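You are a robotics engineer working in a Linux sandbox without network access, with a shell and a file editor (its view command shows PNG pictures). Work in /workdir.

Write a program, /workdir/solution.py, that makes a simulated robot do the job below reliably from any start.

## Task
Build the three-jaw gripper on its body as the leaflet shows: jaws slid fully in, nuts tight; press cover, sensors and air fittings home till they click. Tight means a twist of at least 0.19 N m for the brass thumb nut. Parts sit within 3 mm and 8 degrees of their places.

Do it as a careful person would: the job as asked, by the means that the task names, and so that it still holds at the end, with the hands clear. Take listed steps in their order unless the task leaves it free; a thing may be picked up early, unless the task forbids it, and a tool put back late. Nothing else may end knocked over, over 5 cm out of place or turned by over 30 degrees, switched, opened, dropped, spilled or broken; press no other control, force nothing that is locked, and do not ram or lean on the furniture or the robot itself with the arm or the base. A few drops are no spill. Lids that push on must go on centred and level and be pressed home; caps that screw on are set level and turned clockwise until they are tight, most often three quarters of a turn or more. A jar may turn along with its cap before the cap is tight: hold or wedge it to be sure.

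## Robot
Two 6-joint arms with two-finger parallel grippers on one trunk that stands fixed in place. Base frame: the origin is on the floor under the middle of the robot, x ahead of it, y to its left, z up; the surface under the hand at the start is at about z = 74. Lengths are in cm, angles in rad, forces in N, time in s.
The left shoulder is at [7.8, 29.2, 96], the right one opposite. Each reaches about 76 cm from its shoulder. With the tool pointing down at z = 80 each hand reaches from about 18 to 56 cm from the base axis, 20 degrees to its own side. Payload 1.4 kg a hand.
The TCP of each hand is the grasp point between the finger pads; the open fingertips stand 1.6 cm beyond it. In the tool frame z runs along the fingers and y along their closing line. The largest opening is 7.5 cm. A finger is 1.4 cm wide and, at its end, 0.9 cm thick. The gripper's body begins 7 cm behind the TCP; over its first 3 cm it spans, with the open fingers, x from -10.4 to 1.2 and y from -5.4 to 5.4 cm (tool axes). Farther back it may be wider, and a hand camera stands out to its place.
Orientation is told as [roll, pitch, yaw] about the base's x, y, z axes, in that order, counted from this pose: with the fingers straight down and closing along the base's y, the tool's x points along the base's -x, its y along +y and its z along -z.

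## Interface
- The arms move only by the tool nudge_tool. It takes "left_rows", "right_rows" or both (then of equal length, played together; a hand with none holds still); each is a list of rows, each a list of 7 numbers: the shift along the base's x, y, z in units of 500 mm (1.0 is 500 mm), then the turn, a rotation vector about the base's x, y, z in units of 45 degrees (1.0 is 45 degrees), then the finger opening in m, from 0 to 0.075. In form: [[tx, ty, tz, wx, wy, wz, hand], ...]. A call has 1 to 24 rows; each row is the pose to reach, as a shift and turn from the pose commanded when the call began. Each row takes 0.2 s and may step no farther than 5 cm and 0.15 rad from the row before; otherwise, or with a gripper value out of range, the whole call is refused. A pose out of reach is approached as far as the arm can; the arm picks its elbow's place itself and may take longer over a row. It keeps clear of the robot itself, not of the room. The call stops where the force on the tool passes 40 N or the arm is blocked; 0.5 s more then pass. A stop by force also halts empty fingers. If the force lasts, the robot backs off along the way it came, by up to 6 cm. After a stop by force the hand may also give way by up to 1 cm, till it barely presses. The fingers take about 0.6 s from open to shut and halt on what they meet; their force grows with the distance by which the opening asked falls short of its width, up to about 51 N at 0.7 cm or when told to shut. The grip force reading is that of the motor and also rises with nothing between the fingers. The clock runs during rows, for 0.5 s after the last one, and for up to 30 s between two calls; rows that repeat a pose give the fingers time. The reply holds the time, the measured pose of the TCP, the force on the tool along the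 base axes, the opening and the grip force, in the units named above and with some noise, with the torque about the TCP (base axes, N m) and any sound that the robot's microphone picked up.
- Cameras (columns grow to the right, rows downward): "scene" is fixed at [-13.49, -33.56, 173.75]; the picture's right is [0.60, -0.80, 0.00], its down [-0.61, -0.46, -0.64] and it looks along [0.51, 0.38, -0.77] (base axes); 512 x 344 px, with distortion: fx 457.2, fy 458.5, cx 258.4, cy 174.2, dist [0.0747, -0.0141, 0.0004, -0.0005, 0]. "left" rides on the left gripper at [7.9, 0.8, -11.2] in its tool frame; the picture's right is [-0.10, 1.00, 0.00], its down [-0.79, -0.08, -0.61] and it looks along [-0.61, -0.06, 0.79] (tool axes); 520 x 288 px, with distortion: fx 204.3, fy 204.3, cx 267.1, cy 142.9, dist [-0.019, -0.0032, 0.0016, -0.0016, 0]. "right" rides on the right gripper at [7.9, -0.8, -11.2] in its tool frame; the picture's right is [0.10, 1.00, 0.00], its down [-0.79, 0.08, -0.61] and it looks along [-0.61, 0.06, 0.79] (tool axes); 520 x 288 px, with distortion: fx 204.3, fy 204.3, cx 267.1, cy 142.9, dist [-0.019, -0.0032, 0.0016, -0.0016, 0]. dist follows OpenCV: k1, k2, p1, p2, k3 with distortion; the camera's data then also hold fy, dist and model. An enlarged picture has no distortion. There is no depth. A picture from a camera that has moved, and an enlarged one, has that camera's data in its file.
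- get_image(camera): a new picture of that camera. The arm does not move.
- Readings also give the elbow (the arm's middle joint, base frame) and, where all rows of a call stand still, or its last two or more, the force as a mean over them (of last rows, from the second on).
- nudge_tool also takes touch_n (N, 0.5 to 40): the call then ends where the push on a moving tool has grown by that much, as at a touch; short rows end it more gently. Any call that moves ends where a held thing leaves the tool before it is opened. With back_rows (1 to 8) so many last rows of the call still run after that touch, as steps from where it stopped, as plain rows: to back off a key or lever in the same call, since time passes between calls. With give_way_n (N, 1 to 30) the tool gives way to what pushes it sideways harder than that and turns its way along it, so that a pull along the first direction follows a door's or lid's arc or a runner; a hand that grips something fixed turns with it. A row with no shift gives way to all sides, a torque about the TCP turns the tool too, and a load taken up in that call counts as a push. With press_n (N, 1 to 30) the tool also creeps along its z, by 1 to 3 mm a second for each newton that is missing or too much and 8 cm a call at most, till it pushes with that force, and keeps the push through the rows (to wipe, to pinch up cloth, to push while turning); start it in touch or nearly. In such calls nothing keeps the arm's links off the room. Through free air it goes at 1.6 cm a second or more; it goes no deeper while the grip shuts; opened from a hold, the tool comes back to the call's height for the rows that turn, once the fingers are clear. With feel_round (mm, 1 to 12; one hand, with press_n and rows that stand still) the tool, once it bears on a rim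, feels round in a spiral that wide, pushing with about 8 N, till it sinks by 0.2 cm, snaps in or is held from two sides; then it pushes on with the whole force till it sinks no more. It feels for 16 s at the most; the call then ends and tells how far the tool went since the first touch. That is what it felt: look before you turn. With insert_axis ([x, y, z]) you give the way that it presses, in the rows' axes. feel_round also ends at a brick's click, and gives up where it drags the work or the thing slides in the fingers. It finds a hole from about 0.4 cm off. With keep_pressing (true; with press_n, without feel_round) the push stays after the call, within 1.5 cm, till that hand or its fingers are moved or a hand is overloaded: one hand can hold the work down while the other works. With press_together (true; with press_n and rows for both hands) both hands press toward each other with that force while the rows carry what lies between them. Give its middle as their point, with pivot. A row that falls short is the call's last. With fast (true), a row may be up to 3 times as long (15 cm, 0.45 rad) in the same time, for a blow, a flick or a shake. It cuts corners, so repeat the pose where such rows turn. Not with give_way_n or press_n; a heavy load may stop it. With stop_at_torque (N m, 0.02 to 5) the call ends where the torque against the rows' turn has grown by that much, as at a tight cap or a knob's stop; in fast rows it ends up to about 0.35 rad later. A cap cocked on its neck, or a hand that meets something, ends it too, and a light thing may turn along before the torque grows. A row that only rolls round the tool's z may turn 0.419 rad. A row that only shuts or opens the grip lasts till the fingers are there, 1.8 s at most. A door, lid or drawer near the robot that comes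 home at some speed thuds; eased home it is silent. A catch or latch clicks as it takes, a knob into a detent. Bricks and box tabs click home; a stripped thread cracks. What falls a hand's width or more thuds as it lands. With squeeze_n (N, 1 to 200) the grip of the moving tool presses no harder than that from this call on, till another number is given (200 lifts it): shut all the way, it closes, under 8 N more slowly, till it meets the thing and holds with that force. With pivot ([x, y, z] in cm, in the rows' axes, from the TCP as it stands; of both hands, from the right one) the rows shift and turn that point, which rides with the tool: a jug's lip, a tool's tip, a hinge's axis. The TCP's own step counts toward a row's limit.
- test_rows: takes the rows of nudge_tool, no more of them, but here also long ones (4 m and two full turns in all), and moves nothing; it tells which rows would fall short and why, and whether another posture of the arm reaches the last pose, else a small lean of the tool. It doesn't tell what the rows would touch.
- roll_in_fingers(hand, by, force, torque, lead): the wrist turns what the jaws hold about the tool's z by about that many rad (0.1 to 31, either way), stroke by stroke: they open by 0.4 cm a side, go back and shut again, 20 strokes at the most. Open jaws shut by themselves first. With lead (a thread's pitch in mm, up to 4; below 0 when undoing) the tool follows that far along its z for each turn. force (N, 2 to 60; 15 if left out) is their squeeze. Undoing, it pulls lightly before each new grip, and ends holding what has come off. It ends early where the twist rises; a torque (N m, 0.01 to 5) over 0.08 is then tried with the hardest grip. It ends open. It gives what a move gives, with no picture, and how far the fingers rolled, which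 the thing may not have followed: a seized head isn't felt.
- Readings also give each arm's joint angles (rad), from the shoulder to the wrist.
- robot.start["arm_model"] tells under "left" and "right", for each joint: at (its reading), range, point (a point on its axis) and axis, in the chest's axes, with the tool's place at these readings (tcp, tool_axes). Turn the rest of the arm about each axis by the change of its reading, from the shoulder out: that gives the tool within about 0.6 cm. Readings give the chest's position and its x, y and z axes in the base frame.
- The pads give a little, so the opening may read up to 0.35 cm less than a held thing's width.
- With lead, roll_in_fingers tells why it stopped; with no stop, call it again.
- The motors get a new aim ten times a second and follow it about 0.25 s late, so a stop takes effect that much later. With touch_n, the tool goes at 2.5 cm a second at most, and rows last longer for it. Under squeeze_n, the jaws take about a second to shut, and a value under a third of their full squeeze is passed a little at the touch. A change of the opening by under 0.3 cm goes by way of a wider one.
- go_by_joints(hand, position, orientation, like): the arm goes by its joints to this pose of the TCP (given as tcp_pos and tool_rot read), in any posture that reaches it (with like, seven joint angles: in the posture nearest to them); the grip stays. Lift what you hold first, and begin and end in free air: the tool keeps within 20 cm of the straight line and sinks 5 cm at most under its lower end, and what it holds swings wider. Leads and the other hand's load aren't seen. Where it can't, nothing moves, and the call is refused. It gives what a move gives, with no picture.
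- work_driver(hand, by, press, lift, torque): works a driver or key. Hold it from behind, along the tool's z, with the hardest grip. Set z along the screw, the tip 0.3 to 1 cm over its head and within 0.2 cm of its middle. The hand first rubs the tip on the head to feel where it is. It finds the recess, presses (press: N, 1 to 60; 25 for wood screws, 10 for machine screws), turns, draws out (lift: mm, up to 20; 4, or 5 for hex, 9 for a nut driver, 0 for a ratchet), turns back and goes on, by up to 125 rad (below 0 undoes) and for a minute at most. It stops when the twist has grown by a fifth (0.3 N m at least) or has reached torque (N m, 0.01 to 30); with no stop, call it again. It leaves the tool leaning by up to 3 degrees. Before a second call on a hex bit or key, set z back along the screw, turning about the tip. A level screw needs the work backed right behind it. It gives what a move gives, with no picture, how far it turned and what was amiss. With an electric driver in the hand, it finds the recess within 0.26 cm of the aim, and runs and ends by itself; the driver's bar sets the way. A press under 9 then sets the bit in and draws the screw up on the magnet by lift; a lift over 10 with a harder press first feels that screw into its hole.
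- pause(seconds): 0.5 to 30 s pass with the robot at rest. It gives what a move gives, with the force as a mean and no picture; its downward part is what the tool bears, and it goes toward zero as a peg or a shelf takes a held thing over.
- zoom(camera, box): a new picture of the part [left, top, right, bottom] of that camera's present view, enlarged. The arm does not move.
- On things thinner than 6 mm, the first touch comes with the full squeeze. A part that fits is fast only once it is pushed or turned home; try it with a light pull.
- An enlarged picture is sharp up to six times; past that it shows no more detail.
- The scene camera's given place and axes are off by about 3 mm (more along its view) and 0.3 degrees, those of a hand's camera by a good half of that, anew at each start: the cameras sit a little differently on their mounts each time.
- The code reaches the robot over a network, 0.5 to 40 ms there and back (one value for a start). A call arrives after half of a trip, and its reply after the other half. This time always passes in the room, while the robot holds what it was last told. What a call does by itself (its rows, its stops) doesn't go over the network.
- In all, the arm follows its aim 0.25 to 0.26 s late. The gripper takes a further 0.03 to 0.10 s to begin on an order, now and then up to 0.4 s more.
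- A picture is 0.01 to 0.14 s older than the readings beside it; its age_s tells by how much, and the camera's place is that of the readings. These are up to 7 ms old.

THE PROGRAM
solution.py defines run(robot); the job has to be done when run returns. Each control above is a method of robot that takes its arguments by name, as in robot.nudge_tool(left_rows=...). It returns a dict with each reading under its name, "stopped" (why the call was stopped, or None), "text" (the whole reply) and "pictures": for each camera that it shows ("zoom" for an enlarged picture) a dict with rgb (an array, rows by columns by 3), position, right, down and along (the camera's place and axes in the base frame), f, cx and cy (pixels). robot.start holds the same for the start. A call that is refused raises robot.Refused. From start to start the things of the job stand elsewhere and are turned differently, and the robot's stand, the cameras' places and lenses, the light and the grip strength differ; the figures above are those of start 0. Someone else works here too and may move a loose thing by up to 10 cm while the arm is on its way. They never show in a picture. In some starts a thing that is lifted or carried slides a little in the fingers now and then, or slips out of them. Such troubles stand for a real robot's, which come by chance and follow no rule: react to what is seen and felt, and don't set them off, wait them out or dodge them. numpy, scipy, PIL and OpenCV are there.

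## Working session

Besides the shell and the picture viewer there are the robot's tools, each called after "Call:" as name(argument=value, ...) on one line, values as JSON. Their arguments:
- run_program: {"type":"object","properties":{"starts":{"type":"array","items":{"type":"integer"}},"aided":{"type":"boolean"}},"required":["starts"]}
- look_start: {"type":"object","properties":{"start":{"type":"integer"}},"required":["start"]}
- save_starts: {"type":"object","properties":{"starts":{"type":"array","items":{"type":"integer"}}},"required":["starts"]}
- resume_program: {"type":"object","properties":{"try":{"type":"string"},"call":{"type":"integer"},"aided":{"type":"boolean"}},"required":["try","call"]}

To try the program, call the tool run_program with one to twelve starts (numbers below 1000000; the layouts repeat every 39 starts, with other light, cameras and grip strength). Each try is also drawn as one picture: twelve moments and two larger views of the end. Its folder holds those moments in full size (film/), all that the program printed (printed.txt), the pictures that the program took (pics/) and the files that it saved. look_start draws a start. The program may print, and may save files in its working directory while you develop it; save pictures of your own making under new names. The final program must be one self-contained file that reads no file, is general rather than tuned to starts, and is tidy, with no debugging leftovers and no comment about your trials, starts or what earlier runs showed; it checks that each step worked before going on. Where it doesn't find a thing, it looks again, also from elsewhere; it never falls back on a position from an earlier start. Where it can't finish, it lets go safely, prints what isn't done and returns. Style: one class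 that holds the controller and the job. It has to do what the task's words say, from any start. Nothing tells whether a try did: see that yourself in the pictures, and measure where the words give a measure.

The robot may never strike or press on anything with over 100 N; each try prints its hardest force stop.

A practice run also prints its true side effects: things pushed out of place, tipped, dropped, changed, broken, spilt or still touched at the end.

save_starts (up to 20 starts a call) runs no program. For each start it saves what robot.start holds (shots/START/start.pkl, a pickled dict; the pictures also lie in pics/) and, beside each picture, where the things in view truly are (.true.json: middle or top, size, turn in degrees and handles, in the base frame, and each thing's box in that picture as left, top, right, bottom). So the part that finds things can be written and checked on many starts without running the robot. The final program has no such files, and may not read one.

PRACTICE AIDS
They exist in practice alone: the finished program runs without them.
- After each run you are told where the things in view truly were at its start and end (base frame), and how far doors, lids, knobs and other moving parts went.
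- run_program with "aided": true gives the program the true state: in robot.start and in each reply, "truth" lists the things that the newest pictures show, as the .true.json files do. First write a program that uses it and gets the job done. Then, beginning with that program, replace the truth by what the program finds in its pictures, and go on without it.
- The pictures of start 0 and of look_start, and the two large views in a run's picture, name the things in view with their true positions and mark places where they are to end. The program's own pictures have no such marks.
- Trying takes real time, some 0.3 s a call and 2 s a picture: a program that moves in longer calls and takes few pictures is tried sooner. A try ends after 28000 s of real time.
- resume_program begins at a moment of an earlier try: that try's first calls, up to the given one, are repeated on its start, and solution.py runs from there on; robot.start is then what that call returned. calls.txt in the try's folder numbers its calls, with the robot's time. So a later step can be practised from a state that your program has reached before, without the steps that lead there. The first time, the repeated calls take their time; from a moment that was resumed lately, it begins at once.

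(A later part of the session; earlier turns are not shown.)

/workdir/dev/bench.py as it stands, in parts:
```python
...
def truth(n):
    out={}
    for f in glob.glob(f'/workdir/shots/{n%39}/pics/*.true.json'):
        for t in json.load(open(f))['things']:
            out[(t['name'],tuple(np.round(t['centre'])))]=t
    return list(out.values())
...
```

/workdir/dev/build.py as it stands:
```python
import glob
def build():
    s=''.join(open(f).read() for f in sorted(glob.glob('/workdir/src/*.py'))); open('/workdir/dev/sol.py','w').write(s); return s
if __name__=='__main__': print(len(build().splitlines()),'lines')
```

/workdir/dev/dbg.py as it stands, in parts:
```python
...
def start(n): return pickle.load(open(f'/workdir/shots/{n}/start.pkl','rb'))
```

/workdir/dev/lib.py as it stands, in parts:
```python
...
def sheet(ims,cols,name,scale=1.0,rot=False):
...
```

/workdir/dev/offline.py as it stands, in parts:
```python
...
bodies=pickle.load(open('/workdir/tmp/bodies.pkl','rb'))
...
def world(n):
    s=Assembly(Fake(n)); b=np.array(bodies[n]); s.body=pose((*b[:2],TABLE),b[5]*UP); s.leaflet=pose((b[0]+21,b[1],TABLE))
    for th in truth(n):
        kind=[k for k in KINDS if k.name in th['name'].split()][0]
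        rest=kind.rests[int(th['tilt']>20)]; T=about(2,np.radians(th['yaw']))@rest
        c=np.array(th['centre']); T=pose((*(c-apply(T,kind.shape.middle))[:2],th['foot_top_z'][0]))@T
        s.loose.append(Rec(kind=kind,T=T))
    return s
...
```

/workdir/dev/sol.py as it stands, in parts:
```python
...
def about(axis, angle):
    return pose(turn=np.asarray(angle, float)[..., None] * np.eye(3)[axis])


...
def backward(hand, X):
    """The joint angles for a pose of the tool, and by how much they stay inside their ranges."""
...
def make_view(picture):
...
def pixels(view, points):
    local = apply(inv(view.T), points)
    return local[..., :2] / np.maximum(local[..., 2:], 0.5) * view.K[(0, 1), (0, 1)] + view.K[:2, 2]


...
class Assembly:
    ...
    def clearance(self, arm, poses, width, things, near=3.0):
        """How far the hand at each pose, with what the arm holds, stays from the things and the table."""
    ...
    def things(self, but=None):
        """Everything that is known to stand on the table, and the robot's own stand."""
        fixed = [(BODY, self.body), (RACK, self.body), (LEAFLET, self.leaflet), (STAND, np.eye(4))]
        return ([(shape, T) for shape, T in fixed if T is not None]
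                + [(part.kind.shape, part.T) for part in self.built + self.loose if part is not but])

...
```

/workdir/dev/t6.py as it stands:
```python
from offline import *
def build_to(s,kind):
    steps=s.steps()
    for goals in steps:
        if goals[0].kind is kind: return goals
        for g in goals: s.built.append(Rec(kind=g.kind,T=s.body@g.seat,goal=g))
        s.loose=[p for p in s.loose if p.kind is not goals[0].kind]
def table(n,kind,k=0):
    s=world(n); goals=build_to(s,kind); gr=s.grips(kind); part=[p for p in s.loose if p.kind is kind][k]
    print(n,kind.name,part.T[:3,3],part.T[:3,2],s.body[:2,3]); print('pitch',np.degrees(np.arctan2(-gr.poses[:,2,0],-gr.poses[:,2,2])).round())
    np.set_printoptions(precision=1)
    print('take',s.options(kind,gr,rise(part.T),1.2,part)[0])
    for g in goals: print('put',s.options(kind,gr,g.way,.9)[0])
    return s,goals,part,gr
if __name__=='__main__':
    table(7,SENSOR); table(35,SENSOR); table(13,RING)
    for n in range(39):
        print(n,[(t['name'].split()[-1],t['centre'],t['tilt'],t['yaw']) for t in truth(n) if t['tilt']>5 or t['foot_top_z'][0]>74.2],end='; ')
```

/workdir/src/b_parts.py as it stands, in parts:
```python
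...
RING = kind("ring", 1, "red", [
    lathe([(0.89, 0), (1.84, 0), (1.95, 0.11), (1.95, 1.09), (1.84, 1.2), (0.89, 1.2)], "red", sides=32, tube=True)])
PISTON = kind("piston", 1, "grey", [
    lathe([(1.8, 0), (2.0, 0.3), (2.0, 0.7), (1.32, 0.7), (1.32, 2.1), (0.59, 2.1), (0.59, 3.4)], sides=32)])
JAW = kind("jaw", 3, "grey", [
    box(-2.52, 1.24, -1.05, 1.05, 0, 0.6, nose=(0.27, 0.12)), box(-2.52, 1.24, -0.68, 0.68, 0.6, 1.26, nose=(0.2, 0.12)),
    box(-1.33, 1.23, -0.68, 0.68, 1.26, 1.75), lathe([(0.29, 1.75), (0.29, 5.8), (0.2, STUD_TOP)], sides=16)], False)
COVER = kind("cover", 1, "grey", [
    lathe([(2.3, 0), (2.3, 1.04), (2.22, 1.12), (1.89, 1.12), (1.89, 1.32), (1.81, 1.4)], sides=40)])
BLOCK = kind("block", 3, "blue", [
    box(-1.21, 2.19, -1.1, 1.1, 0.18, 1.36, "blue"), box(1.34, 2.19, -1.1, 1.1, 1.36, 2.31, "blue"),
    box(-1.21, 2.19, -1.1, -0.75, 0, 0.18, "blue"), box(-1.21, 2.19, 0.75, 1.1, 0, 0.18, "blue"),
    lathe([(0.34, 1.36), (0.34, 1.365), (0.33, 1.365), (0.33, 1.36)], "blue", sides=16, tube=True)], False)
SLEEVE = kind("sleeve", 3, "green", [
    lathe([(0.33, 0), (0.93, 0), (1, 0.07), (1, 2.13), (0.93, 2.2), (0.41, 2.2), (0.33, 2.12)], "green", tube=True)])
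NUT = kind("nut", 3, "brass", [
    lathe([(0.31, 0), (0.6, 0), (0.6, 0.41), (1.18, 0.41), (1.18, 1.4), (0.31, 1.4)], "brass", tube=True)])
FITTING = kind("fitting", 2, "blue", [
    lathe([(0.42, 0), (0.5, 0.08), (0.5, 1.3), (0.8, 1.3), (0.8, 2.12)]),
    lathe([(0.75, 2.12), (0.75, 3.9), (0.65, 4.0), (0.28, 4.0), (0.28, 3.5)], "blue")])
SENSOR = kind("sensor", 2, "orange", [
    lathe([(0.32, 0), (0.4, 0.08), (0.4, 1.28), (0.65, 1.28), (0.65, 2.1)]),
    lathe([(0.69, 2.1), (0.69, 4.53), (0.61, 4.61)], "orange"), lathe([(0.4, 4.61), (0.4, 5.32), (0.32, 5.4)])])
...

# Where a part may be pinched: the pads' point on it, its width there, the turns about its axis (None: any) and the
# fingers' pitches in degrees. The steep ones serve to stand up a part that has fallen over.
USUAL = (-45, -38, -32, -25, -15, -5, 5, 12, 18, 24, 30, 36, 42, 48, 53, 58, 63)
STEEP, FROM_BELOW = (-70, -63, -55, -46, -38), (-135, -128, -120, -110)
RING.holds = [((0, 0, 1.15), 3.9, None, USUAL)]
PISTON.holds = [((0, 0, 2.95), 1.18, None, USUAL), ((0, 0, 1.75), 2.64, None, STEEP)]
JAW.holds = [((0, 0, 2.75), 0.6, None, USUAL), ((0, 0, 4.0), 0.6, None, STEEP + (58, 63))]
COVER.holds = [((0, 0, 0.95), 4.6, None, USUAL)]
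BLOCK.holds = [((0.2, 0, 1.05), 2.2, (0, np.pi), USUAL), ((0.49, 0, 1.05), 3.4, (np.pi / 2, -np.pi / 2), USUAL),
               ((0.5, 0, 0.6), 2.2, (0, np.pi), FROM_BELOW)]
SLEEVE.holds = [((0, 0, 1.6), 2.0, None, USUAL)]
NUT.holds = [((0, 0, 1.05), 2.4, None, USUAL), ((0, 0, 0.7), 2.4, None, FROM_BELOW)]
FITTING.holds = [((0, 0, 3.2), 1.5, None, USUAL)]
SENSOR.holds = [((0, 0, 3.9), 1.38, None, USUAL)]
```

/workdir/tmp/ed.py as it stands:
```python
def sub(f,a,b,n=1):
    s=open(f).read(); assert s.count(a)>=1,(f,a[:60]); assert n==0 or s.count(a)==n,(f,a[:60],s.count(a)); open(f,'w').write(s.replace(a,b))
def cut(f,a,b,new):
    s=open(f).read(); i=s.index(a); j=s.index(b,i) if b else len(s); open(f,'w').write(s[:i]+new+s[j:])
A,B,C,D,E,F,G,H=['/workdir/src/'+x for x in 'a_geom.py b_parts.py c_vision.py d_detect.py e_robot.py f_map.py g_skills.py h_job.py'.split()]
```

```bash
cd /workdir/dev; cat > t7.py <<'EOF'
from t6 import *
print(sorted([(round(min(np.hypot(b[0]-6,b[1]-30),np.hypot(b[0]-6,b[1]+30))),n,round(np.degrees(b[5]))) for n,b in bodies.items()])[-12:])
far=[(round(min(np.hypot(t['centre'][0]-6,t['centre'][1]-30),np.hypot(t['centre'][0]-6,t['centre'][1]+30)),1),n,t['name'].split()[-1]) for n in range(39) for t in truth(n)]
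print(sorted(far)[-8:])
for n in (13,14):
    s,goals,part,gr=table(n,COVER); g=goals[0]
    spins=about(2,np.arange(0,2*np.pi,np.pi/18))
    for k in (5,7,9,11,13):
        P=np.array(g.way)[:,None]@spins[None]@gr.poses[k]
        room=np.min([s.clearance(None,p,4.6+.9,s.things(),1.5) for p in P],0); reach=np.max([backward(h,P)[1].min(0) for h in HANDS],0)
        print(round(np.degrees(np.arcsin(-gr.poses[k,2,0]))),''.join('%2d'%min(9,max(-1,r*20)) if r>0.02 else ' .' for r in room)); print('  ',''.join('%2d'%min(9,r*20) if r>0.08 else ' .' for r in reach))
ims=[]
for n in (7,35,38,1):
    st=start(n); v=make_view(st['pictures']['scene']); b=bodies[n]; uv=pixels(v,np.array([b[0],b[1],76.])); x,y=(uv-(70,45)).astype(int)
    ims.append(cv2.resize((255*(v.image[y:y+90,x:x+140].clip(0,255)/255)**.6).astype(np.uint8),None,fx=4,fy=4,interpolation=cv2.INTER_CUBIC))
sheet(ims,2,'/workdir/tmp/m.png',1)
EOF
python3 t7.py
```

```text
[(48, 33, 0), (49, 32, 0), (50, 0, -1), (50, 6, 0), (50, 25, 0), (51, 18, 0), (52, 5, 0), (52, 14, 0), (52, 36, 0), (53, 26, 0), (54, 10, 0), (57, 13, 0)]
[(np.float64(65.5), 14, 'piston'), (np.float64(65.5), 26, 'nut'), (np.float64(65.7), 18, 'nut'), (np.float64(66.0), 10, 'block'), (np.float64(66.5), 10, 'jaw'), (np.float64(67.0), 26, 'block'), (np.float64(67.4), 26, 'jaw'), (np.float64(72.8), 14, 'nut')]
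13 cover [38.6 12.9 74. ] [0. 0. 1.] [54.804  0.47 ]
pitch [-45. -38. -32. -25. -15.  -5.   5.  12.  18.  24.  30.  36.  42.  48.  53.  58.  63.]
take [[inf inf inf 1.7 0.4 0.3 0.3 0.3 0.3 0.4 0.4 0.4 0.4 0.4 inf inf inf]
 [inf inf inf 1.9 0.7 1.3 inf inf 0.6 0.4 0.4 0.4 0.4 0.4 inf inf inf]]
put [[inf inf inf inf inf inf inf inf inf inf inf inf inf inf 2.9 2.9 2.6]
 [inf inf inf inf inf inf inf inf inf inf inf inf inf inf 2.9 2.9 2.6]]
-5  2 2 . . . . . . . . . 2 2 2 . . . . . . . . . 2 2 2 . . . . . . . . . 2
    . . . . . . . . . . . . . . . . . . . . . . . . . . . . . . . . . . . .
12  2 . . . . . . . . . . . 2 . . . . . . . . . . . 2 . . . . . . . . . . .
    . . . . . . . . . . . . . . . . . . . . . . . . . . . . . . . . . . . .
24  . . . . . . . . . . . . . . . . . . . . . . . . . . . . . . . . . . . .
    . . . . . . . . . . . . . . . . . . . . . . . . . . . . . . . 1 2 2 2 1
36  . . . . . . . . . . . . . . . . . . . . . . . . . . . . . . . . . . . .
    7 7 8 8 8 7 7 5 4 . . . . . . . . . . . . . . . . . . . 4 6 7 8 8 8 8 8
48  . . . . . . . . . . . . . . . . . . . . . . . . . . . . . . . . . . . .
    9 9 9 9 9 9 9 9 7 5 . . . . . . . . . . . . . . . . . 5 7 9 9 9 9 9 9 9
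14 cover [ 64.9 -15.9  74. ] [0. 0. 1.] [49.2 -0.6]
pitch [-45. -38. -32. -25. -15.  -5.   5.  12.  18.  24.  30.  36.  42.  48.  53.  58.  63.]
take [[inf inf inf inf inf inf inf inf inf inf inf inf inf inf inf inf inf]
 [inf inf inf inf inf inf inf inf inf inf 1.1 0.5 0.5 1.4 inf inf inf]]
put [[inf inf inf 5.1 inf inf inf inf inf inf inf inf inf inf 2.9 2.9 2.6]
 [inf inf inf 4.9 inf inf inf inf inf inf inf inf inf inf 2.9 2.9 2.6]]
-5  2 2 . . . . . . . . . 2 2 2 . . . . . . . . . 2 2 2 . . . . . . . . . 2
    . . . . . . . . 3 . . . . . 2 2 . . . . . 3 . . . . . . 3 2 . . . . . .
12  2 . . . . . . . . . . . 2 . . . . . . . . . . . 2 . . . . . . . . . . .
    . . . . . . . . . . . . . . . . . . . . . . . . . . . . . . . . . . . .
24  . . . . . . . . . . . . . . . . . . . . . . . . . . . . . . . . . . . .
    7 7 7 8 8 7 7 7 6 5 4 2 . . . . . . . . . . . . . . 3 4 5 6 7 7 7 7 7 7
36  . . . . . . . . . . . . . . . . . . . . . . . . . . . . . . . . . . . .
    9 9 9 9 9 9 9 9 9 8 6 3 . . . . . . . . . . . . . 2 5 7 9 9 9 9 9 9 9 9
48  . . . . . . . . . . . . . . . . . . . . . . . . . . . . . . . . . . . .
    9 9 9 9 9 9 9 9 9 9 7 4 . . . . . . . . . . . . . 3 7 9 9 9 9 9 9 9 9 9
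```

View /workdir/tmp/m.png

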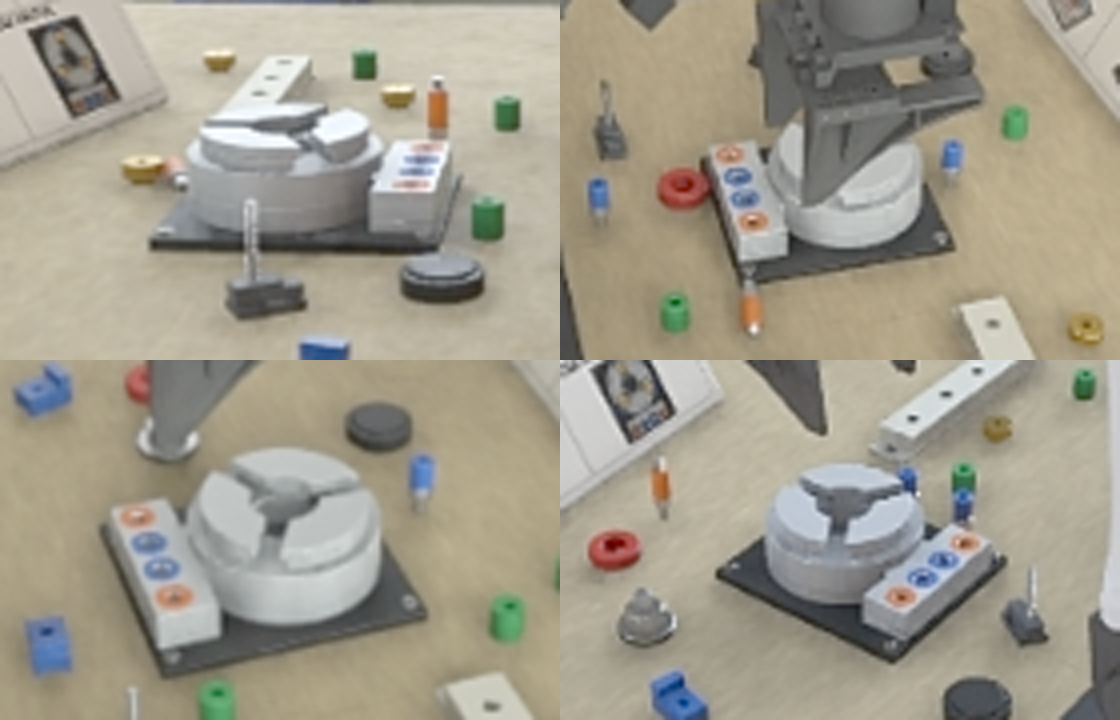

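```bash
cd /workdir/tmp; cat > p5.py <<'EOF'
from ed import *
cut(B,"# Where a part may be pinched",None,'''# Where a part may be pinched: the pads' point on it, its width there, the turns about its axis (None: any) and the
# fingers' pitches in degrees. The steep ones serve to turn round and stand up a part that has fallen over.
USUAL = (-45, -38, -32, -25, -15, -5, 5, 12, 18, 24, 30, 36, 42, 48, 53, 58, 63)
STEEP, ACROSS, FROM_BELOW = (-70, -63, -55, -46, -38), (-95, 80), (-135, -128, -120, -110)
RING.holds = [((0, 0, 1.15), 3.9, None, USUAL[:7]), ((0.05, 0, 1.27), 3.9, None, (12, 18)),
              ((0.2, 0, 1.38), 3.9, None, (24, 30, 36, 42)), ((0, 0, 1.15), 3.9, None, (55, 63))]
PISTON.holds = [((0, 0, 2.95), 1.18, None, USUAL), ((0, 0, 1.75), 2.64, None, STEEP)]
JAW.holds = [((0, 0, 2.75), 0.6, None, USUAL), ((0, 0, 4.0), 0.6, None, STEEP + ACROSS + (58, 63))]
COVER.holds = [((0, 0, 0.95), 4.6, None, USUAL), ((-0.4, 0, 1.0), 4.6, None, (45, 48))]
BLOCK.holds = [((0.2, 0, 1.05), 2.2, (0, np.pi), USUAL + ACROSS), ((0.5, 0, 0.6), 2.2, (0, np.pi), FROM_BELOW),
               ((0.49, 0, 1.05), 3.4, (np.pi / 2, -np.pi / 2), USUAL + ACROSS)]
SLEEVE.holds = [((0, 0, 1.6), 2.0, None, USUAL + ACROSS)]
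NUT.holds = [((0, 0, 1.05), 2.4, None, USUAL), ((0, 0, 0.7), 2.4, None, FROM_BELOW)]
FITTING.holds = [((0, 0, 3.2), 1.5, None, USUAL + ACROSS)]
SENSOR.holds = [((0, 0, 3.9), 1.38, None, USUAL + ACROSS)]

''')
EOF
python3 p5.py; cd ..; python3 dev/build.py; sed -i "s/T=about(2,np.radians(th\['yaw'\]))@rest/T=about(2,np.radians(th['yaw']-90*(th['tilt']>20)))@rest/" dev/offline.py; for r in 0 1 2 12; do grep -m1 -A14 "gripped ring" runs/030_start$r/log.txt | grep -e dip -e probe -e lower -e gripped| cut -c1-120; done; cd dev; export OMP_NUM_THREADS=1; (python3 offline.py 7 14 10 > ../tmp/o1.txt 2>&1 &  python3 offline.py 13 35 26 > ../tmp/o2.txt 2>&1; wait); cat ../tmp/o1.txt ../tmp/o2.txt
```

```text
1784 lines
[102 140s] gripped ring left 3.72 3.9 pitch -4.832
[111 152s] dip (0, 0) [ 0.093  0.13  -0.43 ]
[112 153s] probe [ 0.104  0.03  -0.541]
[134 169s] gripped ring left 3.75 3.9 pitch -4.915
[155 204s] gripped ring left 3.74 3.9 pitch 5.371
[111 142s] gripped ring left 3.74 3.9 pitch 4.836
[120 157s] dip (0, 0) [ 0.07  -0.06  -0.532]
[121 157s] probe [ 0.07  -0.06  -0.522]
[93 128s] gripped ring left 3.75 3.9 pitch 5.071
[102 142s] dip (0, 0) [-0.055  0.177 -0.574]
[103 143s] probe [-0.114  0.064 -0.575]
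7: body 39,11 n=16 RIN l1.3/12 PIS l2.3/-15 JAW l0.7/12 l0.7/18 l2.7/-25 COV l1.8/12 BLO l0.8/5 l1.0/5 l1.1/5 SLE l0.6/18 r0.7/24 l0.9/12 NUT r0.7/24 (39|33) l0.8/24 (40|20) l1.4/18 (40|23) FIT ? ? SEN r5.7/45 ? [67s]
14: body 49,-1 n=16 RIN l1.4/24 PIS l6.1/42* r1.6/18 JAW l0.7/18 l0.9/24 l1.5/42 COV r3.6/45 BLO l1.0/18 l1.5/30 l4.4/24* r1.0/18 SLE r0.7/24 l0.7/24 r1.0/30 NUT r0.8/18 (24|35) r1.0/30 (30|23) NONE[ 78. -19.  74.] ? FIT ? ? SEN r0.7/24 ? [51s]
10: body 54,-5 n=16 RIN r2.1/30 PIS r2.1/24 JAW r1.0/30 r1.2/36 l2.5/58 COV l3.6/48 BLO l1.5/30 l3.5/48 l7.0/48* r1.1/24 SLE r0.8/24 r1.1/36 r1.1/30 NUT r0.8/24 (7|28) r0.9/30 (16|23) r1.5/42 (0|16) FIT ? ? SEN r0.6/18 ? [30s]
13: body 55,0 n=16 RIN l1.8/30 PIS r2.8/30 JAW l0.9/24 l1.1/30 l5.7/42* r1.8/48 COV r3.5/48 BLO l1.3/24 l2.7/42 l4.9/30* r1.3/30 SLE r0.9/30 l1.1/36 r1.4/42 NUT r0.9/30 (15|22) l1.0/30 (20|16) r1.5/42 (7|5) FIT ? ? SEN r0.6/18 ? [60s]
35: body 39,5 n=16 RIN r2.6/12 PIS l1.0/5 JAW l0.7/12 l0.9/12 r1.0/30 COV l1.7/12 BLO l0.8/12 l0.9/12 l1.1/5 SLE l0.6/12 l0.7/24 l0.7/24 NUT r0.7/18 (39|39) r0.8/18 (39|33) r1.0/30 (39|27) FIT ? ? SEN r4.1/45 ? [51s]
26: body 55,-9 n=16 RIN l2.7/42 PIS r2.1/24 JAW r1.2/36 r1.4/36 l2.3/58 COV r2.4/-15 BLO l1.6/36 l4.2/12* r1.0/18 l9.2/48* l4.6/12* r1.5/30 SLE r0.7/24 r1.0/30 r1.6/24 NUT r0.7/18 (0|29) r1.2/36 (12|23) r1.8/42 (0|19) FIT ? ? SEN r0.6/18 ? [29s]
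```

Call:
run_program(starts=[7,13,35,1,26,27,38,4])

```text
start 7: the program ran to its end; ended at 1556 s after 843 calls; force stops 0; side effects: none; picture: runs/033_start7/film.png
truly, at the start (base frame, cm): red buffer ring middle [23.0, 51.6, 74.6], turned -132.0 degrees; steel piston middle [20.3, 39.1, 75.7], turned 28.0 degrees; dark steel jaw middle [37.1, 25.7, 76.9], turned 31.0 degrees; blue stepped block middle [26.4, 41.8, 75.1], turned -79.0 degrees; green grip sleeve middle [26.7, 13.4, 75.1], turned 143.0 degrees; dark steel jaw middle [19.9, 17.8, 76.9], turned -46.0 degrees; blue stepped block middle [32.7, 36.9, 75.1], turned -103.0 degrees; green grip sleeve middle [27.2, -10.8, 75.1], turned 24.0 degrees; dark steel jaw middle [53.7, 40.8, 76.9], turned 10.0 degrees; blue stepped block middle [38.9, 48.8, 75.1], turned 154.0 degrees; green grip sleeve middle [39.5, -25.4, 75.1], turned -50.0 degrees; black round cover middle [28.4, 22.4, 74.7], turned 144.0 degrees; brass thumb nut middle [51.4, -27.3, 74.7], turned 133.0 degrees; brass thumb nut middle [35.7, -16.3, 74.7], turned -117.0 degrees; brass thumb nut middle [49.5, 3.6, 74.7], turned -91.0 degrees; orange sensor middle [47.0, 4.4, 74.7], turned 22.0 degrees
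truly, at the end (base frame, cm): dark steel jaw middle [37.3, 7.1, 81.1], turned -121.0 degrees; blue stepped block middle [43.5, 10.0, 80.8], turned 0.0 degrees; green grip sleeve middle [43.0, 10.0, 82.2], turned -90.0 degrees; dark steel jaw middle [37.4, 12.8, 81.1], turned 119.0 degrees; blue stepped block middle [36.7, 6.1, 80.8], turned -120.0 degrees; green grip sleeve middle [37.1, 13.4, 82.2], turned 27.0 degrees; dark steel jaw middle [42.2, 10.0, 81.1], turned -1.0 degrees; blue stepped block middle [36.8, 13.8, 80.8], turned 120.0 degrees; green grip sleeve middle [37.0, 6.5, 82.2], turned 75.0 degrees; black round cover middle [39.0, 9.9, 80.4], turned -102.0 degrees; brass thumb nut middle [37.0, 6.5, 84.6], turned 143.0 degrees; brass thumb nut middle [42.9, 10.0, 84.0], turned -111.0 degrees; brass thumb nut middle [37.0, 13.4, 84.6], turned 126.0 degrees; orange sensor middle [46.9, 4.4, 74.7], turned 20.0 degrees; orange sensor middle [31.0, 6.1, 78.6], turned 115.0 degrees; blue air fitting middle [31.0, 11.3, 77.9], turned -15.0 degrees
Trouble: the piston has been moved.
Trouble: the robot's stand is in the way to the jaw.
Trouble: no sensor is found that can be gripped.
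Traceback (most recent call last):
  File "solution.py", line 14, in run
    try: s.work()
         ~~~~~~^^
  File "/workdir/dev/sol.py", line 1770, in work
    self.do_step(goals)
    ~~~~~~~~~~~~^^^^^^^
  File "/workdir/dev/sol.py", line 1754, in do_step
    arm = self.fetch([goal for goal in goals if not goal.done], troubles)
  File "/workdir/dev/sol.py", line 1699, in fetch
    return self.deliver([part for part in self.loose if part.kind is kind], goals)
           ~~~~~~~~~~~~^^^^^^^^^^^^^^^^^^^^^^^^^^^^^^^^^^^^^^^^^^^^^^^^^^^^^^^^^^^
  File "/workdir/dev/sol.py", line 1687, in deliver
    plan = self.take(plan)
  File "/workdir/dev/sol.py", line 1221, in take
    plan = self.approach(plan)
  File "/workdir/dev/sol.py", line 1168, in approach
    arm.shunned += [plan.take] * (part is None and norm(apply(listed.T, kind.shape.middle) - middle) < 2)
                   ~~~~~~~~~~~~^~~~~~~~~~~~~~~~~~~~~~~~~~~~~~~~~~~~~~~~~~~~~~~~~~~~~~~~~~~~~~~~~~~~~~~~~~
TypeError: can't multiply sequence by non-int of type 'numpy.bool'
real 2576 cpu 666

start 13: the program ran to its end; ended at 445 s after 255 calls; force stops 0; side effects: tg sensor1 on the floor; picture: runs/033_start13/film.png
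truly, at the start (base frame, cm): red buffer ring middle [38.4, 28.4, 74.6], turned 75.0 degrees; steel piston middle [49.9, -11.1, 75.7], turned 6.0 degrees; dark steel jaw middle [40.3, 39.8, 76.9], turned -157.0 degrees; blue stepped block middle [50.2, 26.2, 75.1], turned 138.0 degrees; green grip sleeve middle [35.1, -21.7, 75.1], turned 95.0 degrees; dark steel jaw middle [56.5, 18.9, 76.9], turned 136.0 degrees; blue stepped block middle [54.4, 33.8, 75.1], turned 92.0 degrees; green grip sleeve middle [50.3, -20.0, 75.1], turned -25.0 degrees; dark steel jaw middle [65.6, 5.6, 76.9], turned 134.0 degrees; blue stepped block middle [63.6, 36.2, 75.1], turned -164.0 degrees; green grip sleeve middle [50.5, -26.6, 75.1], turned -158.0 degrees; black round cover middle [38.6, 12.9, 74.7], turned 64.0 degrees; brass thumb nut middle [35.3, -37.0, 74.7], turned 55.0 degrees; brass thumb nut middle [54.6, -19.9, 74.7], turned 91.0 degrees; brass thumb nut middle [36.0, -10.0, 74.7], turned -34.0 degrees; orange sensor middle [40.8, -10.6, 76.7], turned -60.0 degrees
truly, at the end (base frame, cm): steel piston middle [54.0, 0.0, 79.1], turned 8.0 degrees; dark steel jaw middle [52.4, -2.8, 81.1], turned -120.0 degrees; blue stepped block middle [50.2, 26.2, 75.1], turned 138.0 degrees; green grip sleeve middle [35.1, -21.7, 75.1], turned 95.0 degrees; dark steel jaw middle [52.4, 2.9, 81.1], turned 120.0 degrees; blue stepped block middle [54.4, 33.8, 75.1], turned 92.0 degrees; green grip sleeve middle [50.3, -20.0, 75.1], turned -25.0 degrees; dark steel jaw middle [65.6, 5.6, 76.9], turned 134.0 degrees; blue stepped block middle [63.6, 36.2, 75.1], turned -164.0 degrees; green grip sleeve middle [50.5, -26.6, 75.1], turned -158.0 degrees; black round cover middle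 [38.6, 12.9, 74.7], turned 64.0 degrees; brass thumb nut middle [35.3, -37.0, 74.7], turned 55.0 degrees; brass thumb nut middle [54.6, -19.9, 74.7], turned 91.0 degrees; brass thumb nut middle [36.0, -10.0, 74.7], turned -34.0 degrees; orange sensor middle [40.8, -10.6, 76.7], turned -60.0 degrees; orange sensor middle [30.4, 0.0, 0.7], turned 139.0 degrees
Traceback (most recent call last):
  File "solution.py", line 14, in run
    try: s.work()
         ~~~~~~^^
  File "/workdir/dev/sol.py", line 1770, in work
    self.do_step(goals)
    ~~~~~~~~~~~~^^^^^^^
  File "/workdir/dev/sol.py", line 1754, in do_step
    arm = self.fetch([goal for goal in goals if not goal.done], troubles)
  File "/workdir/dev/sol.py", line 1699, in fetch
    return self.deliver([part for part in self.loose if part.kind is kind], goals)
           ~~~~~~~~~~~~^^^^^^^^^^^^^^^^^^^^^^^^^^^^^^^^^^^^^^^^^^^^^^^^^^^^^^^^^^^
  File "/workdir/dev/sol.py", line 1687, in deliver
    plan = self.take(plan)
  File "/workdir/dev/sol.py", line 1221, in take
    plan = self.approach(plan)
  File "/workdir/dev/sol.py", line 1168, in approach
    arm.shunned += [plan.take] * (part is None and norm(apply(listed.T, kind.shape.middle) - middle) < 2)
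                   ~~~~~~~~~~~~^~~~~~~~~~~~~~~~~~~~~~~~~~~~~~~~~~~~~~~~~~~~~~~~~~~~~~~~~~~~~~~~~~~~~~~~~~
TypeError: can't multiply sequence by non-int of type 'numpy.bool'
real 841 cpu 203

start 35: the program ran to its end; ended at 222 s after 112 calls; force stops 0; side effects: none; picture: runs/033_start35/film.png
truly, at the start (base frame, cm): red buffer ring middle [27.2, 8.9, 74.6], turned -40.0 degrees; steel piston middle [43.7, 16.4, 75.7], turned -79.0 degrees; dark steel jaw middle [22.9, 16.2, 76.9], turned 91.0 degrees; blue stepped block middle [43.2, 35.6, 75.1], turned -145.0 degrees; green grip sleeve middle [24.1, -4.7, 75.1], turned -176.0 degrees; dark steel jaw middle [28.5, 35.2, 76.9], turned 87.0 degrees; blue stepped block middle [27.9, 44.0, 75.1], turned -81.0 degrees; green grip sleeve middle [30.7, -14.1, 75.1], turned -70.0 degrees; dark steel jaw middle [37.7, 23.1, 76.9], turned 124.0 degrees; blue stepped block middle [40.8, 29.4, 75.1], turned -27.0 degrees; green grip sleeve middle [54.5, 10.1, 75.1], turned -134.0 degrees; black round cover middle [51.9, 19.8, 74.7], turned -6.0 degrees; brass thumb nut middle [36.1, -20.6, 74.7], turned 13.0 degrees; brass thumb nut middle [51.6, -12.8, 74.7], turned -121.0 degrees; brass thumb nut middle [62.2, -23.2, 74.7], turned 67.0 degrees; orange sensor middle [29.4, -5.1, 74.7], turned -9.0 degrees
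truly, at the end (base frame, cm): red buffer ring middle [27.2, 8.9, 74.6], turned -40.0 degrees; steel piston middle [43.7, 16.4, 75.7], turned -79.0 degrees; dark steel jaw middle [22.9, 16.2, 76.9], turned 91.0 degrees; blue stepped block middle [43.2, 35.6, 75.1], turned -145.0 degrees; green grip sleeve middle [24.1, -4.7, 75.1], turned -176.0 degrees; dark steel jaw middle [28.5, 35.2, 76.9], turned 87.0 degrees; blue stepped block middle [27.9, 44.0, 75.1], turned -81.0 degrees; green grip sleeve middle [30.7, -14.1, 75.1], turned -70.0 degrees; dark steel jaw middle [37.7, 23.1, 76.9], turned 124.0 degrees; blue stepped block middle [40.8, 29.4, 75.1], turned -27.0 degrees; green grip sleeve middle [54.5, 10.1, 75.1], turned -134.0 degrees; black round cover middle [51.9, 19.8, 74.7], turned -6.0 degrees; brass thumb nut middle [36.1, -20.6, 74.7], turned 13.0 degrees; brass thumb nut middle [51.6, -12.8, 74.7], turned -121.0 degrees; brass thumb nut middle [62.2, -23.2, 74.7], turned 67.0 degrees; orange sensor middle [29.4, -5.1, 74.7], turned -9.0 degrees
Traceback (most recent call last):
  File "solution.py", line 14, in run
    try: s.work()
         ~~~~~~^^
  File "/workdir/dev/sol.py", line 1770, in work
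    self.do_step(goals)
    ~~~~~~~~~~~~^^^^^^^
  File "/workdir/dev/sol.py", line 1754, in do_step
    arm = self.fetch([goal for goal in goals if not goal.done], troubles)
  File "/workdir/dev/sol.py", line 1699, in fetch
    return self.deliver([part for part in self.loose if part.kind is kind], goals)
           ~~~~~~~~~~~~^^^^^^^^^^^^^^^^^^^^^^^^^^^^^^^^^^^^^^^^^^^^^^^^^^^^^^^^^^^
  File "/workdir/dev/sol.py", line 1687, in deliver
    plan = self.take(plan)
  File "/workdir/dev/sol.py", line 1221, in take
    plan = self.approach(plan)
  File "/workdir/dev/sol.py", line 1168, in approach
    arm.shunned += [plan.take] * (part is None and norm(apply(listed.T, kind.shape.middle) - middle) < 2)
                   ~~~~~~~~~~~~^~~~~~~~~~~~~~~~~~~~~~~~~~~~~~~~~~~~~~~~~~~~~~~~~~~~~~~~~~~~~~~~~~~~~~~~~~
TypeError: can't multiply sequence by non-int of type 'numpy.bool'
real 562 cpu 148

start 1: the program ran to its end; ended at 1828 s after 1043 calls; force stops 0; side effects: none; picture: runs/033_start1/film.png
truly, at the start (base frame, cm): red buffer ring middle [58.3, 19.6, 74.6], turned -140.0 degrees; steel piston middle [50.5, 24.5, 75.7], turned 130.0 degrees; dark steel jaw middle [29.3, 8.3, 76.9], turned 146.0 degrees; blue stepped block middle [24.8, 24.6, 75.1], turned 124.0 degrees; green grip sleeve middle [42.3, -21.4, 75.1], turned 3.0 degrees; dark steel jaw middle [58.0, 43.8, 76.9], turned -170.0 degrees; blue stepped block middle [55.0, 33.0, 75.1], turned -63.0 degrees; green grip sleeve middle [42.3, -3.2, 75.1], turned -73.0 degrees; dark steel jaw middle [25.6, 55.6, 76.9], turned 112.0 degrees; blue stepped block middle [42.6, 29.5, 75.1], turned -13.0 degrees; green grip sleeve middle [42.7, -31.7, 75.1], turned 11.0 degrees;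 black round cover middle [27.0, 17.6, 74.7], turned -27.0 degrees; brass thumb nut middle [44.6, -11.4, 74.7], turned -13.0 degrees; brass thumb nut middle [27.7, -27.8, 74.7], turned 167.0 degrees; orange sensor middle [30.4, -12.1, 76.7], turned 120.0 degrees; orange sensor middle [58.8, 13.7, 76.7], turned 126.0 degrees
truly, at the end (base frame, cm): dark steel jaw middle [42.4, 12.8, 81.1], turned 119.0 degrees; blue stepped block middle [41.8, 13.8, 80.8], turned 119.0 degrees; green grip sleeve middle [42.1, 6.5, 82.2], turned -30.0 degrees; dark steel jaw middle [47.3, 10.0, 81.1], turned -1.0 degrees; blue stepped block middle [48.4, 10.0, 80.8], turned -1.0 degrees; green grip sleeve middle [42.1, 13.4, 82.2], turned -68.0 degrees; dark steel jaw middle [42.4, 7.1, 81.1], turned -120.0 degrees; blue stepped block middle [41.8, 6.1, 80.8], turned -119.0 degrees; green grip sleeve middle [47.9, 10.0, 82.2], turned -28.0 degrees; black round cover middle [44.0, 10.0, 80.4], turned -31.0 degrees; brass thumb nut middle [42.0, 6.5, 84.6], turned -109.0 degrees; brass thumb nut middle [42.0, 13.4, 84.6], turned 56.0 degrees; brass thumb nut middle [48.0, 10.0, 84.0], turned -155.0 degrees; orange sensor middle [36.0, 6.1, 78.6], turned 93.0 degrees; orange sensor middle [36.0, 13.9, 78.6], turned 56.0 degrees; blue air fitting middle [36.0, 8.7, 77.9], turned -79.0 degrees
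Trouble: the jaw does not enter its slot.
Trouble: the jaw does not enter its slot.
The gripper is built.
real 2892 cpu 729

start 26: the program ran to its end; ended at 1606 s after 967 calls; force stops 0; side effects: tg jaw2 on the floor; picture: runs/033_start26/film.png
truly, at the start (base frame, cm): red buffer ring middle [54.0, 12.5, 74.6], turned -142.0 degrees; steel piston middle [45.6, 8.4, 75.7], turned -61.0 degrees; dark steel jaw middle [52.3, 4.3, 76.9], turned -14.0 degrees; blue stepped block middle [67.9, 4.4, 75.1], turned -40.0 degrees; green grip sleeve middle [41.6, -34.0, 75.1], turned 175.0 degrees; dark steel jaw middle [43.1, 16.9, 76.9], turned -120.0 degrees; blue stepped block middle [55.0, 33.7, 75.1], turned -133.0 degrees; green grip sleeve middle [50.5, -44.4, 75.1], turned -86.0 degrees; dark steel jaw middle [68.2, -4.0, 76.9], turned 157.0 degrees; blue stepped block middle [37.4, 19.3, 75.1], turned 126.0 degrees; green grip sleeve middle [44.6, -41.6, 75.1], turned 66.0 degrees; black round cover middle [37.3, -8.5, 74.7], turned -102.0 degrees; brass thumb nut middle [44.7, -30.0, 74.7], turned -172.0 degrees; brass thumb nut middle [66.2, -21.3, 74.7], turned 104.0 degrees; brass thumb nut middle [71.3, -25.5, 74.7], turned -175.0 degrees; orange sensor middle [37.9, -35.8, 76.7], turned -116.0 degrees
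truly, at the end (base frame, cm): steel piston middle [54.0, -10.0, 79.1], turned -77.0 degrees; dark steel jaw middle [52.4, -7.2, 81.1], turned 119.0 degrees; blue stepped block middle [67.9, 4.4, 75.1], turned -40.0 degrees; green grip sleeve middle [41.6, -34.0, 75.1], turned 175.0 degrees; dark steel jaw middle [52.4, -12.9, 81.1], turned -120.0 degrees; blue stepped block middle [55.0, 33.7, 75.1], turned -133.0 degrees; green grip sleeve middle [50.5, -44.4, 75.1], turned -86.0 degrees; dark steel jaw middle [29.6, -3.9, 0.7], turned -79.0 degrees; blue stepped block middle [37.4, 19.3, 75.1], turned 126.0 degrees; green grip sleeve middle [44.6, -41.6, 75.1], turned 66.0 degrees; black round cover middle [37.3, -8.5, 74.7], turned -102.0 degrees; brass thumb nut middle [44.7, -30.0, 74.7], turned -172.0 degrees; brass thumb nut middle [66.2, -21.3, 74.7], turned 104.0 degrees; brass thumb nut middle [71.3, -25.5, 74.7], turned -175.0 degrees; orange sensor middle [37.9, -35.8, 76.7], turned -116.0 degrees; orange sensor middle [58.9, -44.7, 77.2], turned 126.0 degrees
Trouble: the jaw does not enter its slot.
Trouble: the jaw is no longer where it was.
Trouble: no jaw is found that can be gripped.
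Trouble: no jaw is found that can be gripped.
Trouble: no jaw is found that can be gripped.
Trouble: no jaw is found that can be gripped.
Trouble: no jaw is found that can be gripped.
Trouble: no jaw is found that can be gripped.
Trouble: no jaw is found that can be gripped.
Trouble: no jaw is found that can be gripped.
Trouble: no jaw is found that can be gripped.
Trouble: no jaw is found that can be gripped.
Trouble: no jaw is found that can be gripped.
Trouble: no jaw is found that can be gripped.
Traceback (most recent call last):
  File "/workdir/dev/sol.py", line 1754, in do_step
    arm = self.fetch([goal for goal in goals if not goal.done], troubles)
  File "/workdir/dev/sol.py", line 1699, in fetch
    return self.deliver([part for part in self.loose if part.kind is kind], goals)
           ~~~~~~~~~~~~^^^^^^^^^^^^^^^^^^^^^^^^^^^^^^^^^^^^^^^^^^^^^^^^^^^^^^^^^^^
  File "/workdir/dev/sol.py", line 1686, in deliver
    raise Trouble(f"no {kind.name} is found that can be gripped")
sol.Trouble: no jaw is found that can be gripped

During handling of the above exception, another exception occurred:

Traceback (most recent call last):
  File "solution.py", line 14, in run
    try: s.work()
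         ~~~~~~^^
  File "/workdir/dev/sol.py", line 1770, in work
    self.do_step(goals)
    ~~~~~~~~~~~~^^^^^^^
  File "/workdir/dev/sol.py", line 1757, in do_step
    self.recover(trouble)
    ~~~~~~~~~~~~^^^^^^^^^
  File "solution.py", line 10, in recover
    if s.count>14: raise SystemError('too many troubles')
                   ^^^^^^^^^^^^^^^^^^^^^^^^^^^^^^^^^^^^^^
SystemError: too many troubles
real 2632 cpu 853

start 27: the program ran to its end; ended at 352 s after 169 calls; force stops 0; side effects: none; picture: runs/033_start27/film.png
truly, at the start (base frame, cm): red buffer ring middle [30.3, 10.5, 74.6], turned -172.0 degrees; steel piston middle [20.1, -2.1, 75.7], turned -14.0 degrees; dark steel jaw middle [49.6, 10.4, 76.9], turned -28.0 degrees; blue stepped block middle [25.9, 27.0, 75.1], turned -76.0 degrees; green grip sleeve middle [25.9, -14.6, 75.1], turned 16.0 degrees; dark steel jaw middle [31.7, 20.8, 76.9], turned -113.0 degrees; blue stepped block middle [42.2, 21.7, 75.1], turned 110.0 degrees; green grip sleeve middle [25.4, -6.3, 75.1], turned 152.0 degrees; dark steel jaw middle [45.0, 30.8, 76.9], turned -46.0 degrees; blue stepped block middle [55.3, 30.7, 75.1], turned -167.0 degrees; green grip sleeve middle [31.9, -28.0, 75.1], turned 92.0 degrees; black round cover middle [41.2, 11.0, 74.7], turned -133.0 degrees; brass thumb nut middle [51.5, -0.4, 74.7], turned -61.0 degrees; brass thumb nut middle [38.3, -19.9, 74.7], turned -98.0 degrees; brass thumb nut middle [51.9, -20.1, 74.7], turned -147.0 degrees; orange sensor middle [33.3, 1.6, 77.5], turned 123.0 degrees
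truly, at the end (base frame, cm): red buffer ring middle [39.1, -5.1, 76.8], turned -54.0 degrees; steel piston middle [20.1, -2.1, 75.7], turned -14.0 degrees; dark steel jaw middle [49.6, 10.4, 76.9], turned -28.0 degrees; green grip sleeve middle [25.9, -14.6, 75.1], turned 16.0 degrees; dark steel jaw middle [31.7, 20.8, 76.9], turned -113.0 degrees; blue stepped block middle [42.2, 21.7, 75.1], turned 110.0 degrees; green grip sleeve middle [25.4, -6.3, 75.1], turned 152.0 degrees; dark steel jaw middle [45.0, 30.8, 76.9], turned -46.0 degrees; blue stepped block middle [55.3, 30.7, 75.1], turned -167.0 degrees; green grip sleeve middle [31.9, -28.0, 75.1], turned 92.0 degrees; black round cover middle [41.2, 11.0, 74.7], turned -133.0 degrees; brass thumb nut middle [51.5, -0.4, 74.7], turned -61.0 degrees; brass thumb nut middle [38.3, -19.9, 74.7], turned -98.0 degrees; brass thumb nut middle [51.9, -20.1, 74.7], turned -147.0 degrees; orange sensor middle [33.3, 1.6, 77.5], turned 123.0 degrees; orange sensor middle [41.0, 1.6, 77.5], turned 131.0 degrees
Trouble: the left hand does not get to its place.
Trouble: the left hand does not get to its place.
Traceback (most recent call last):
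  File "solution.py", line 14, in run
    try: s.work()
         ~~~~~~^^
  File "/workdir/dev/sol.py", line 1770, in work
    self.do_step(goals)
    ~~~~~~~~~~~~^^^^^^^
  File "/workdir/dev/sol.py", line 1754, in do_step
    arm = self.fetch([goal for goal in goals if not goal.done], troubles)
  File "/workdir/dev/sol.py", line 1699, in fetch
    return self.deliver([part for part in self.loose if part.kind is kind], goals)
           ~~~~~~~~~~~~^^^^^^^^^^^^^^^^^^^^^^^^^^^^^^^^^^^^^^^^^^^^^^^^^^^^^^^^^^^
  File "/workdir/dev/sol.py", line 1687, in deliver
    plan = self.take(plan)
  File "/workdir/dev/sol.py", line 1221, in take
    plan = self.approach(plan)
  File "/workdir/dev/sol.py", line 1168, in approach
    arm.shunned += [plan.take] * (part is None and norm(apply(listed.T, kind.shape.middle) - middle) < 2)
                   ~~~~~~~~~~~~^~~~~~~~~~~~~~~~~~~~~~~~~~~~~~~~~~~~~~~~~~~~~~~~~~~~~~~~~~~~~~~~~~~~~~~~~~
TypeError: can't multiply sequence by non-int of type 'numpy.bool'
real 784 cpu 244

start 38: the program ran to its end; ended at 510 s after 274 calls; force stops 0; side effects: none; picture: runs/033_start38/film.png
truly, at the start (base frame, cm): red buffer ring middle [41.9, 16.5, 74.6], turned 119.0 degrees; steel piston middle [41.0, 9.7, 75.7], turned -63.0 degrees; dark steel jaw middle [30.8, -19.1, 76.9], turned 75.0 degrees; blue stepped block middle [28.7, -8.0, 75.1], turned -96.0 degrees; green grip sleeve middle [59.9, -12.0, 75.1], turned -66.0 degrees; dark steel jaw middle [25.8, 6.6, 76.9], turned 45.0 degrees; blue stepped block middle [31.1, 36.0, 75.1], turned -18.0 degrees; green grip sleeve middle [54.5, -14.6, 75.1], turned 63.0 degrees; dark steel jaw middle [28.4, 23.9, 76.9], turned 88.0 degrees; blue stepped block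 middle [34.3, 17.5, 75.1], turned 19.0 degrees; green grip sleeve middle [36.2, -16.2, 75.1], turned 97.0 degrees; black round cover middle [54.9, 6.6, 74.7], turned 70.0 degrees; brass thumb nut middle [45.9, -46.0, 74.7], turned -72.0 degrees; brass thumb nut middle [30.2, -34.5, 74.7], turned 86.0 degrees; brass thumb nut middle [39.4, -24.4, 74.7], turned -5.0 degrees; orange sensor middle [45.0, -34.7, 76.7], turned 36.0 degrees
truly, at the end (base frame, cm): red buffer ring middle [44.1, -4.9, 76.8], turned 172.0 degrees; steel piston middle [44.0, -5.0, 79.1], turned -155.0 degrees; dark steel jaw middle [42.4, -2.2, 81.1], turned 120.0 degrees; blue stepped block middle [28.7, -8.0, 75.1], turned -96.0 degrees; green grip sleeve middle [59.9, -12.0, 75.1], turned -66.0 degrees; dark steel jaw middle [42.4, -7.9, 81.1], turned -121.0 degrees; blue stepped block middle [31.1, 36.0, 75.1], turned -18.0 degrees; green grip sleeve middle [54.5, -14.6, 75.1], turned 63.0 degrees; dark steel jaw middle [25.4, -5.0, 76.9], turned 91.0 degrees; blue stepped block middle [34.3, 17.5, 75.1], turned 19.0 degrees; green grip sleeve middle [36.2, -16.2, 75.1], turned 97.0 degrees; black round cover middle [54.9, 6.6, 74.7], turned 70.0 degrees; brass thumb nut middle [45.9, -46.0, 74.7], turned -72.0 degrees; brass thumb nut middle [30.2, -34.5, 74.7], turned 86.0 degrees; brass thumb nut middle [39.4, -24.4, 74.7], turned -5.0 degrees; orange sensor middle [45.0, -34.7, 76.7], turned 36.0 degrees
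Trouble: the jaw is held so that its place is out of reach.
Traceback (most recent call last):
  File "solution.py", line 14, in run
    try: s.work()
         ~~~~~~^^
  File "/workdir/dev/sol.py", line 1770, in work
    self.do_step(goals)
    ~~~~~~~~~~~~^^^^^^^
  File "/workdir/dev/sol.py", line 1754, in do_step
    arm = self.fetch([goal for goal in goals if not goal.done], troubles)
  File "/workdir/dev/sol.py", line 1699, in fetch
    return self.deliver([part for part in self.loose if part.kind is kind], goals)
           ~~~~~~~~~~~~^^^^^^^^^^^^^^^^^^^^^^^^^^^^^^^^^^^^^^^^^^^^^^^^^^^^^^^^^^^
  File "/workdir/dev/sol.py", line 1687, in deliver
    plan = self.take(plan)
  File "/workdir/dev/sol.py", line 1221, in take
    plan = self.approach(plan)
  File "/workdir/dev/sol.py", line 1168, in approach
    arm.shunned += [plan.take] * (part is None and norm(apply(listed.T, kind.shape.middle) - middle) < 2)
                   ~~~~~~~~~~~~^~~~~~~~~~~~~~~~~~~~~~~~~~~~~~~~~~~~~~~~~~~~~~~~~~~~~~~~~~~~~~~~~~~~~~~~~~
TypeError: can't multiply sequence by non-int of type 'numpy.bool'
real 945 cpu 239

start 4: the program ran to its end; ended at 170 s after 93 calls; force stops 0; side effects: none; picture: runs/033_start4/film.png
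truly, at the start (base frame, cm): red buffer ring middle [28.6, 53.9, 74.6], turned 124.0 degrees; steel piston middle [40.0, 26.4, 75.7], turned -149.0 degrees; dark steel jaw middle [45.2, 44.0, 76.9], turned 40.0 degrees; blue stepped block middle [45.3, 54.4, 75.1], turned -16.0 degrees; green grip sleeve middle [29.2, -6.5, 75.1], turned -177.0 degrees; dark steel jaw middle [37.1, 32.9, 76.9], turned -148.0 degrees; blue stepped block middle [47.3, 25.2, 75.1], turned 81.0 degrees; green grip sleeve middle [21.4, 9.3, 75.1], turned 29.0 degrees; dark steel jaw middle [34.8, 46.4, 76.9], turned -144.0 degrees; blue stepped block middle [56.1, 42.2, 75.1], turned -165.0 degrees; green grip sleeve middle [20.2, -2.2, 75.1], turned 128.0 degrees; black round cover middle [54.0, 31.6, 74.7], turned 65.0 degrees; brass thumb nut middle [36.3, -4.5, 74.7], turned 128.0 degrees; brass thumb nut middle [31.0, -23.7, 74.7], turned 60.0 degrees; brass thumb nut middle [48.9, -5.0, 74.7], turned 63.0 degrees; orange sensor middle [22.8, 24.3, 76.7], turned -3.0 degrees
truly, at the end (base frame, cm): red buffer ring middle [28.5, 47.7, 74.6], turned 125.0 degrees; dark steel jaw middle [45.2, 44.0, 76.9], turned 40.0 degrees; blue stepped block middle [45.3, 54.4, 75.1], turned -16.0 degrees; blue stepped block middle [47.3, 25.2, 75.1], turned 81.0 degrees; green grip sleeve middle [21.4, 9.3, 75.1], turned 29.0 degrees; blue stepped block middle [56.1, 42.2, 75.1], turned -165.0 degrees; green grip sleeve middle [20.2, -2.2, 75.1], turned 128.0 degrees; black round cover middle [54.0, 31.6, 74.7], turned 65.0 degrees; brass thumb nut middle [48.9, -5.0, 74.7], turned 63.0 degrees; orange sensor middle [22.8, 24.3, 76.7], turned -3.0 degrees; blue air fitting middle [48.4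, 19.3, 76.0], turned 135.0 degrees
Traceback (most recent call last):
  File "solution.py", line 14, in run
    try: s.work()
         ~~~~~~^^
  File "/workdir/dev/sol.py", line 1770, in work
    self.do_step(goals)
    ~~~~~~~~~~~~^^^^^^^
  File "/workdir/dev/sol.py", line 1754, in do_step
    arm = self.fetch([goal for goal in goals if not goal.done], troubles)
  File "/workdir/dev/sol.py", line 1699, in fetch
    return self.deliver([part for part in self.loose if part.kind is kind], goals)
           ~~~~~~~~~~~~^^^^^^^^^^^^^^^^^^^^^^^^^^^^^^^^^^^^^^^^^^^^^^^^^^^^^^^^^^^
  File "/workdir/dev/sol.py", line 1687, in deliver
    plan = self.take(plan)
  File "/workdir/dev/sol.py", line 1221, in take
    plan = self.approach(plan)
  File "/workdir/dev/sol.py", line 1168, in approach
    arm.shunned += [plan.take] * (part is None and norm(apply(listed.T, kind.shape.middle) - middle) < 2)
                   ~~~~~~~~~~~~^~~~~~~~~~~~~~~~~~~~~~~~~~~~~~~~~~~~~~~~~~~~~~~~~~~~~~~~~~~~~~~~~~~~~~~~~~
TypeError: can't multiply sequence by non-int of type 'numpy.bool'
real 441 cpu 105
```

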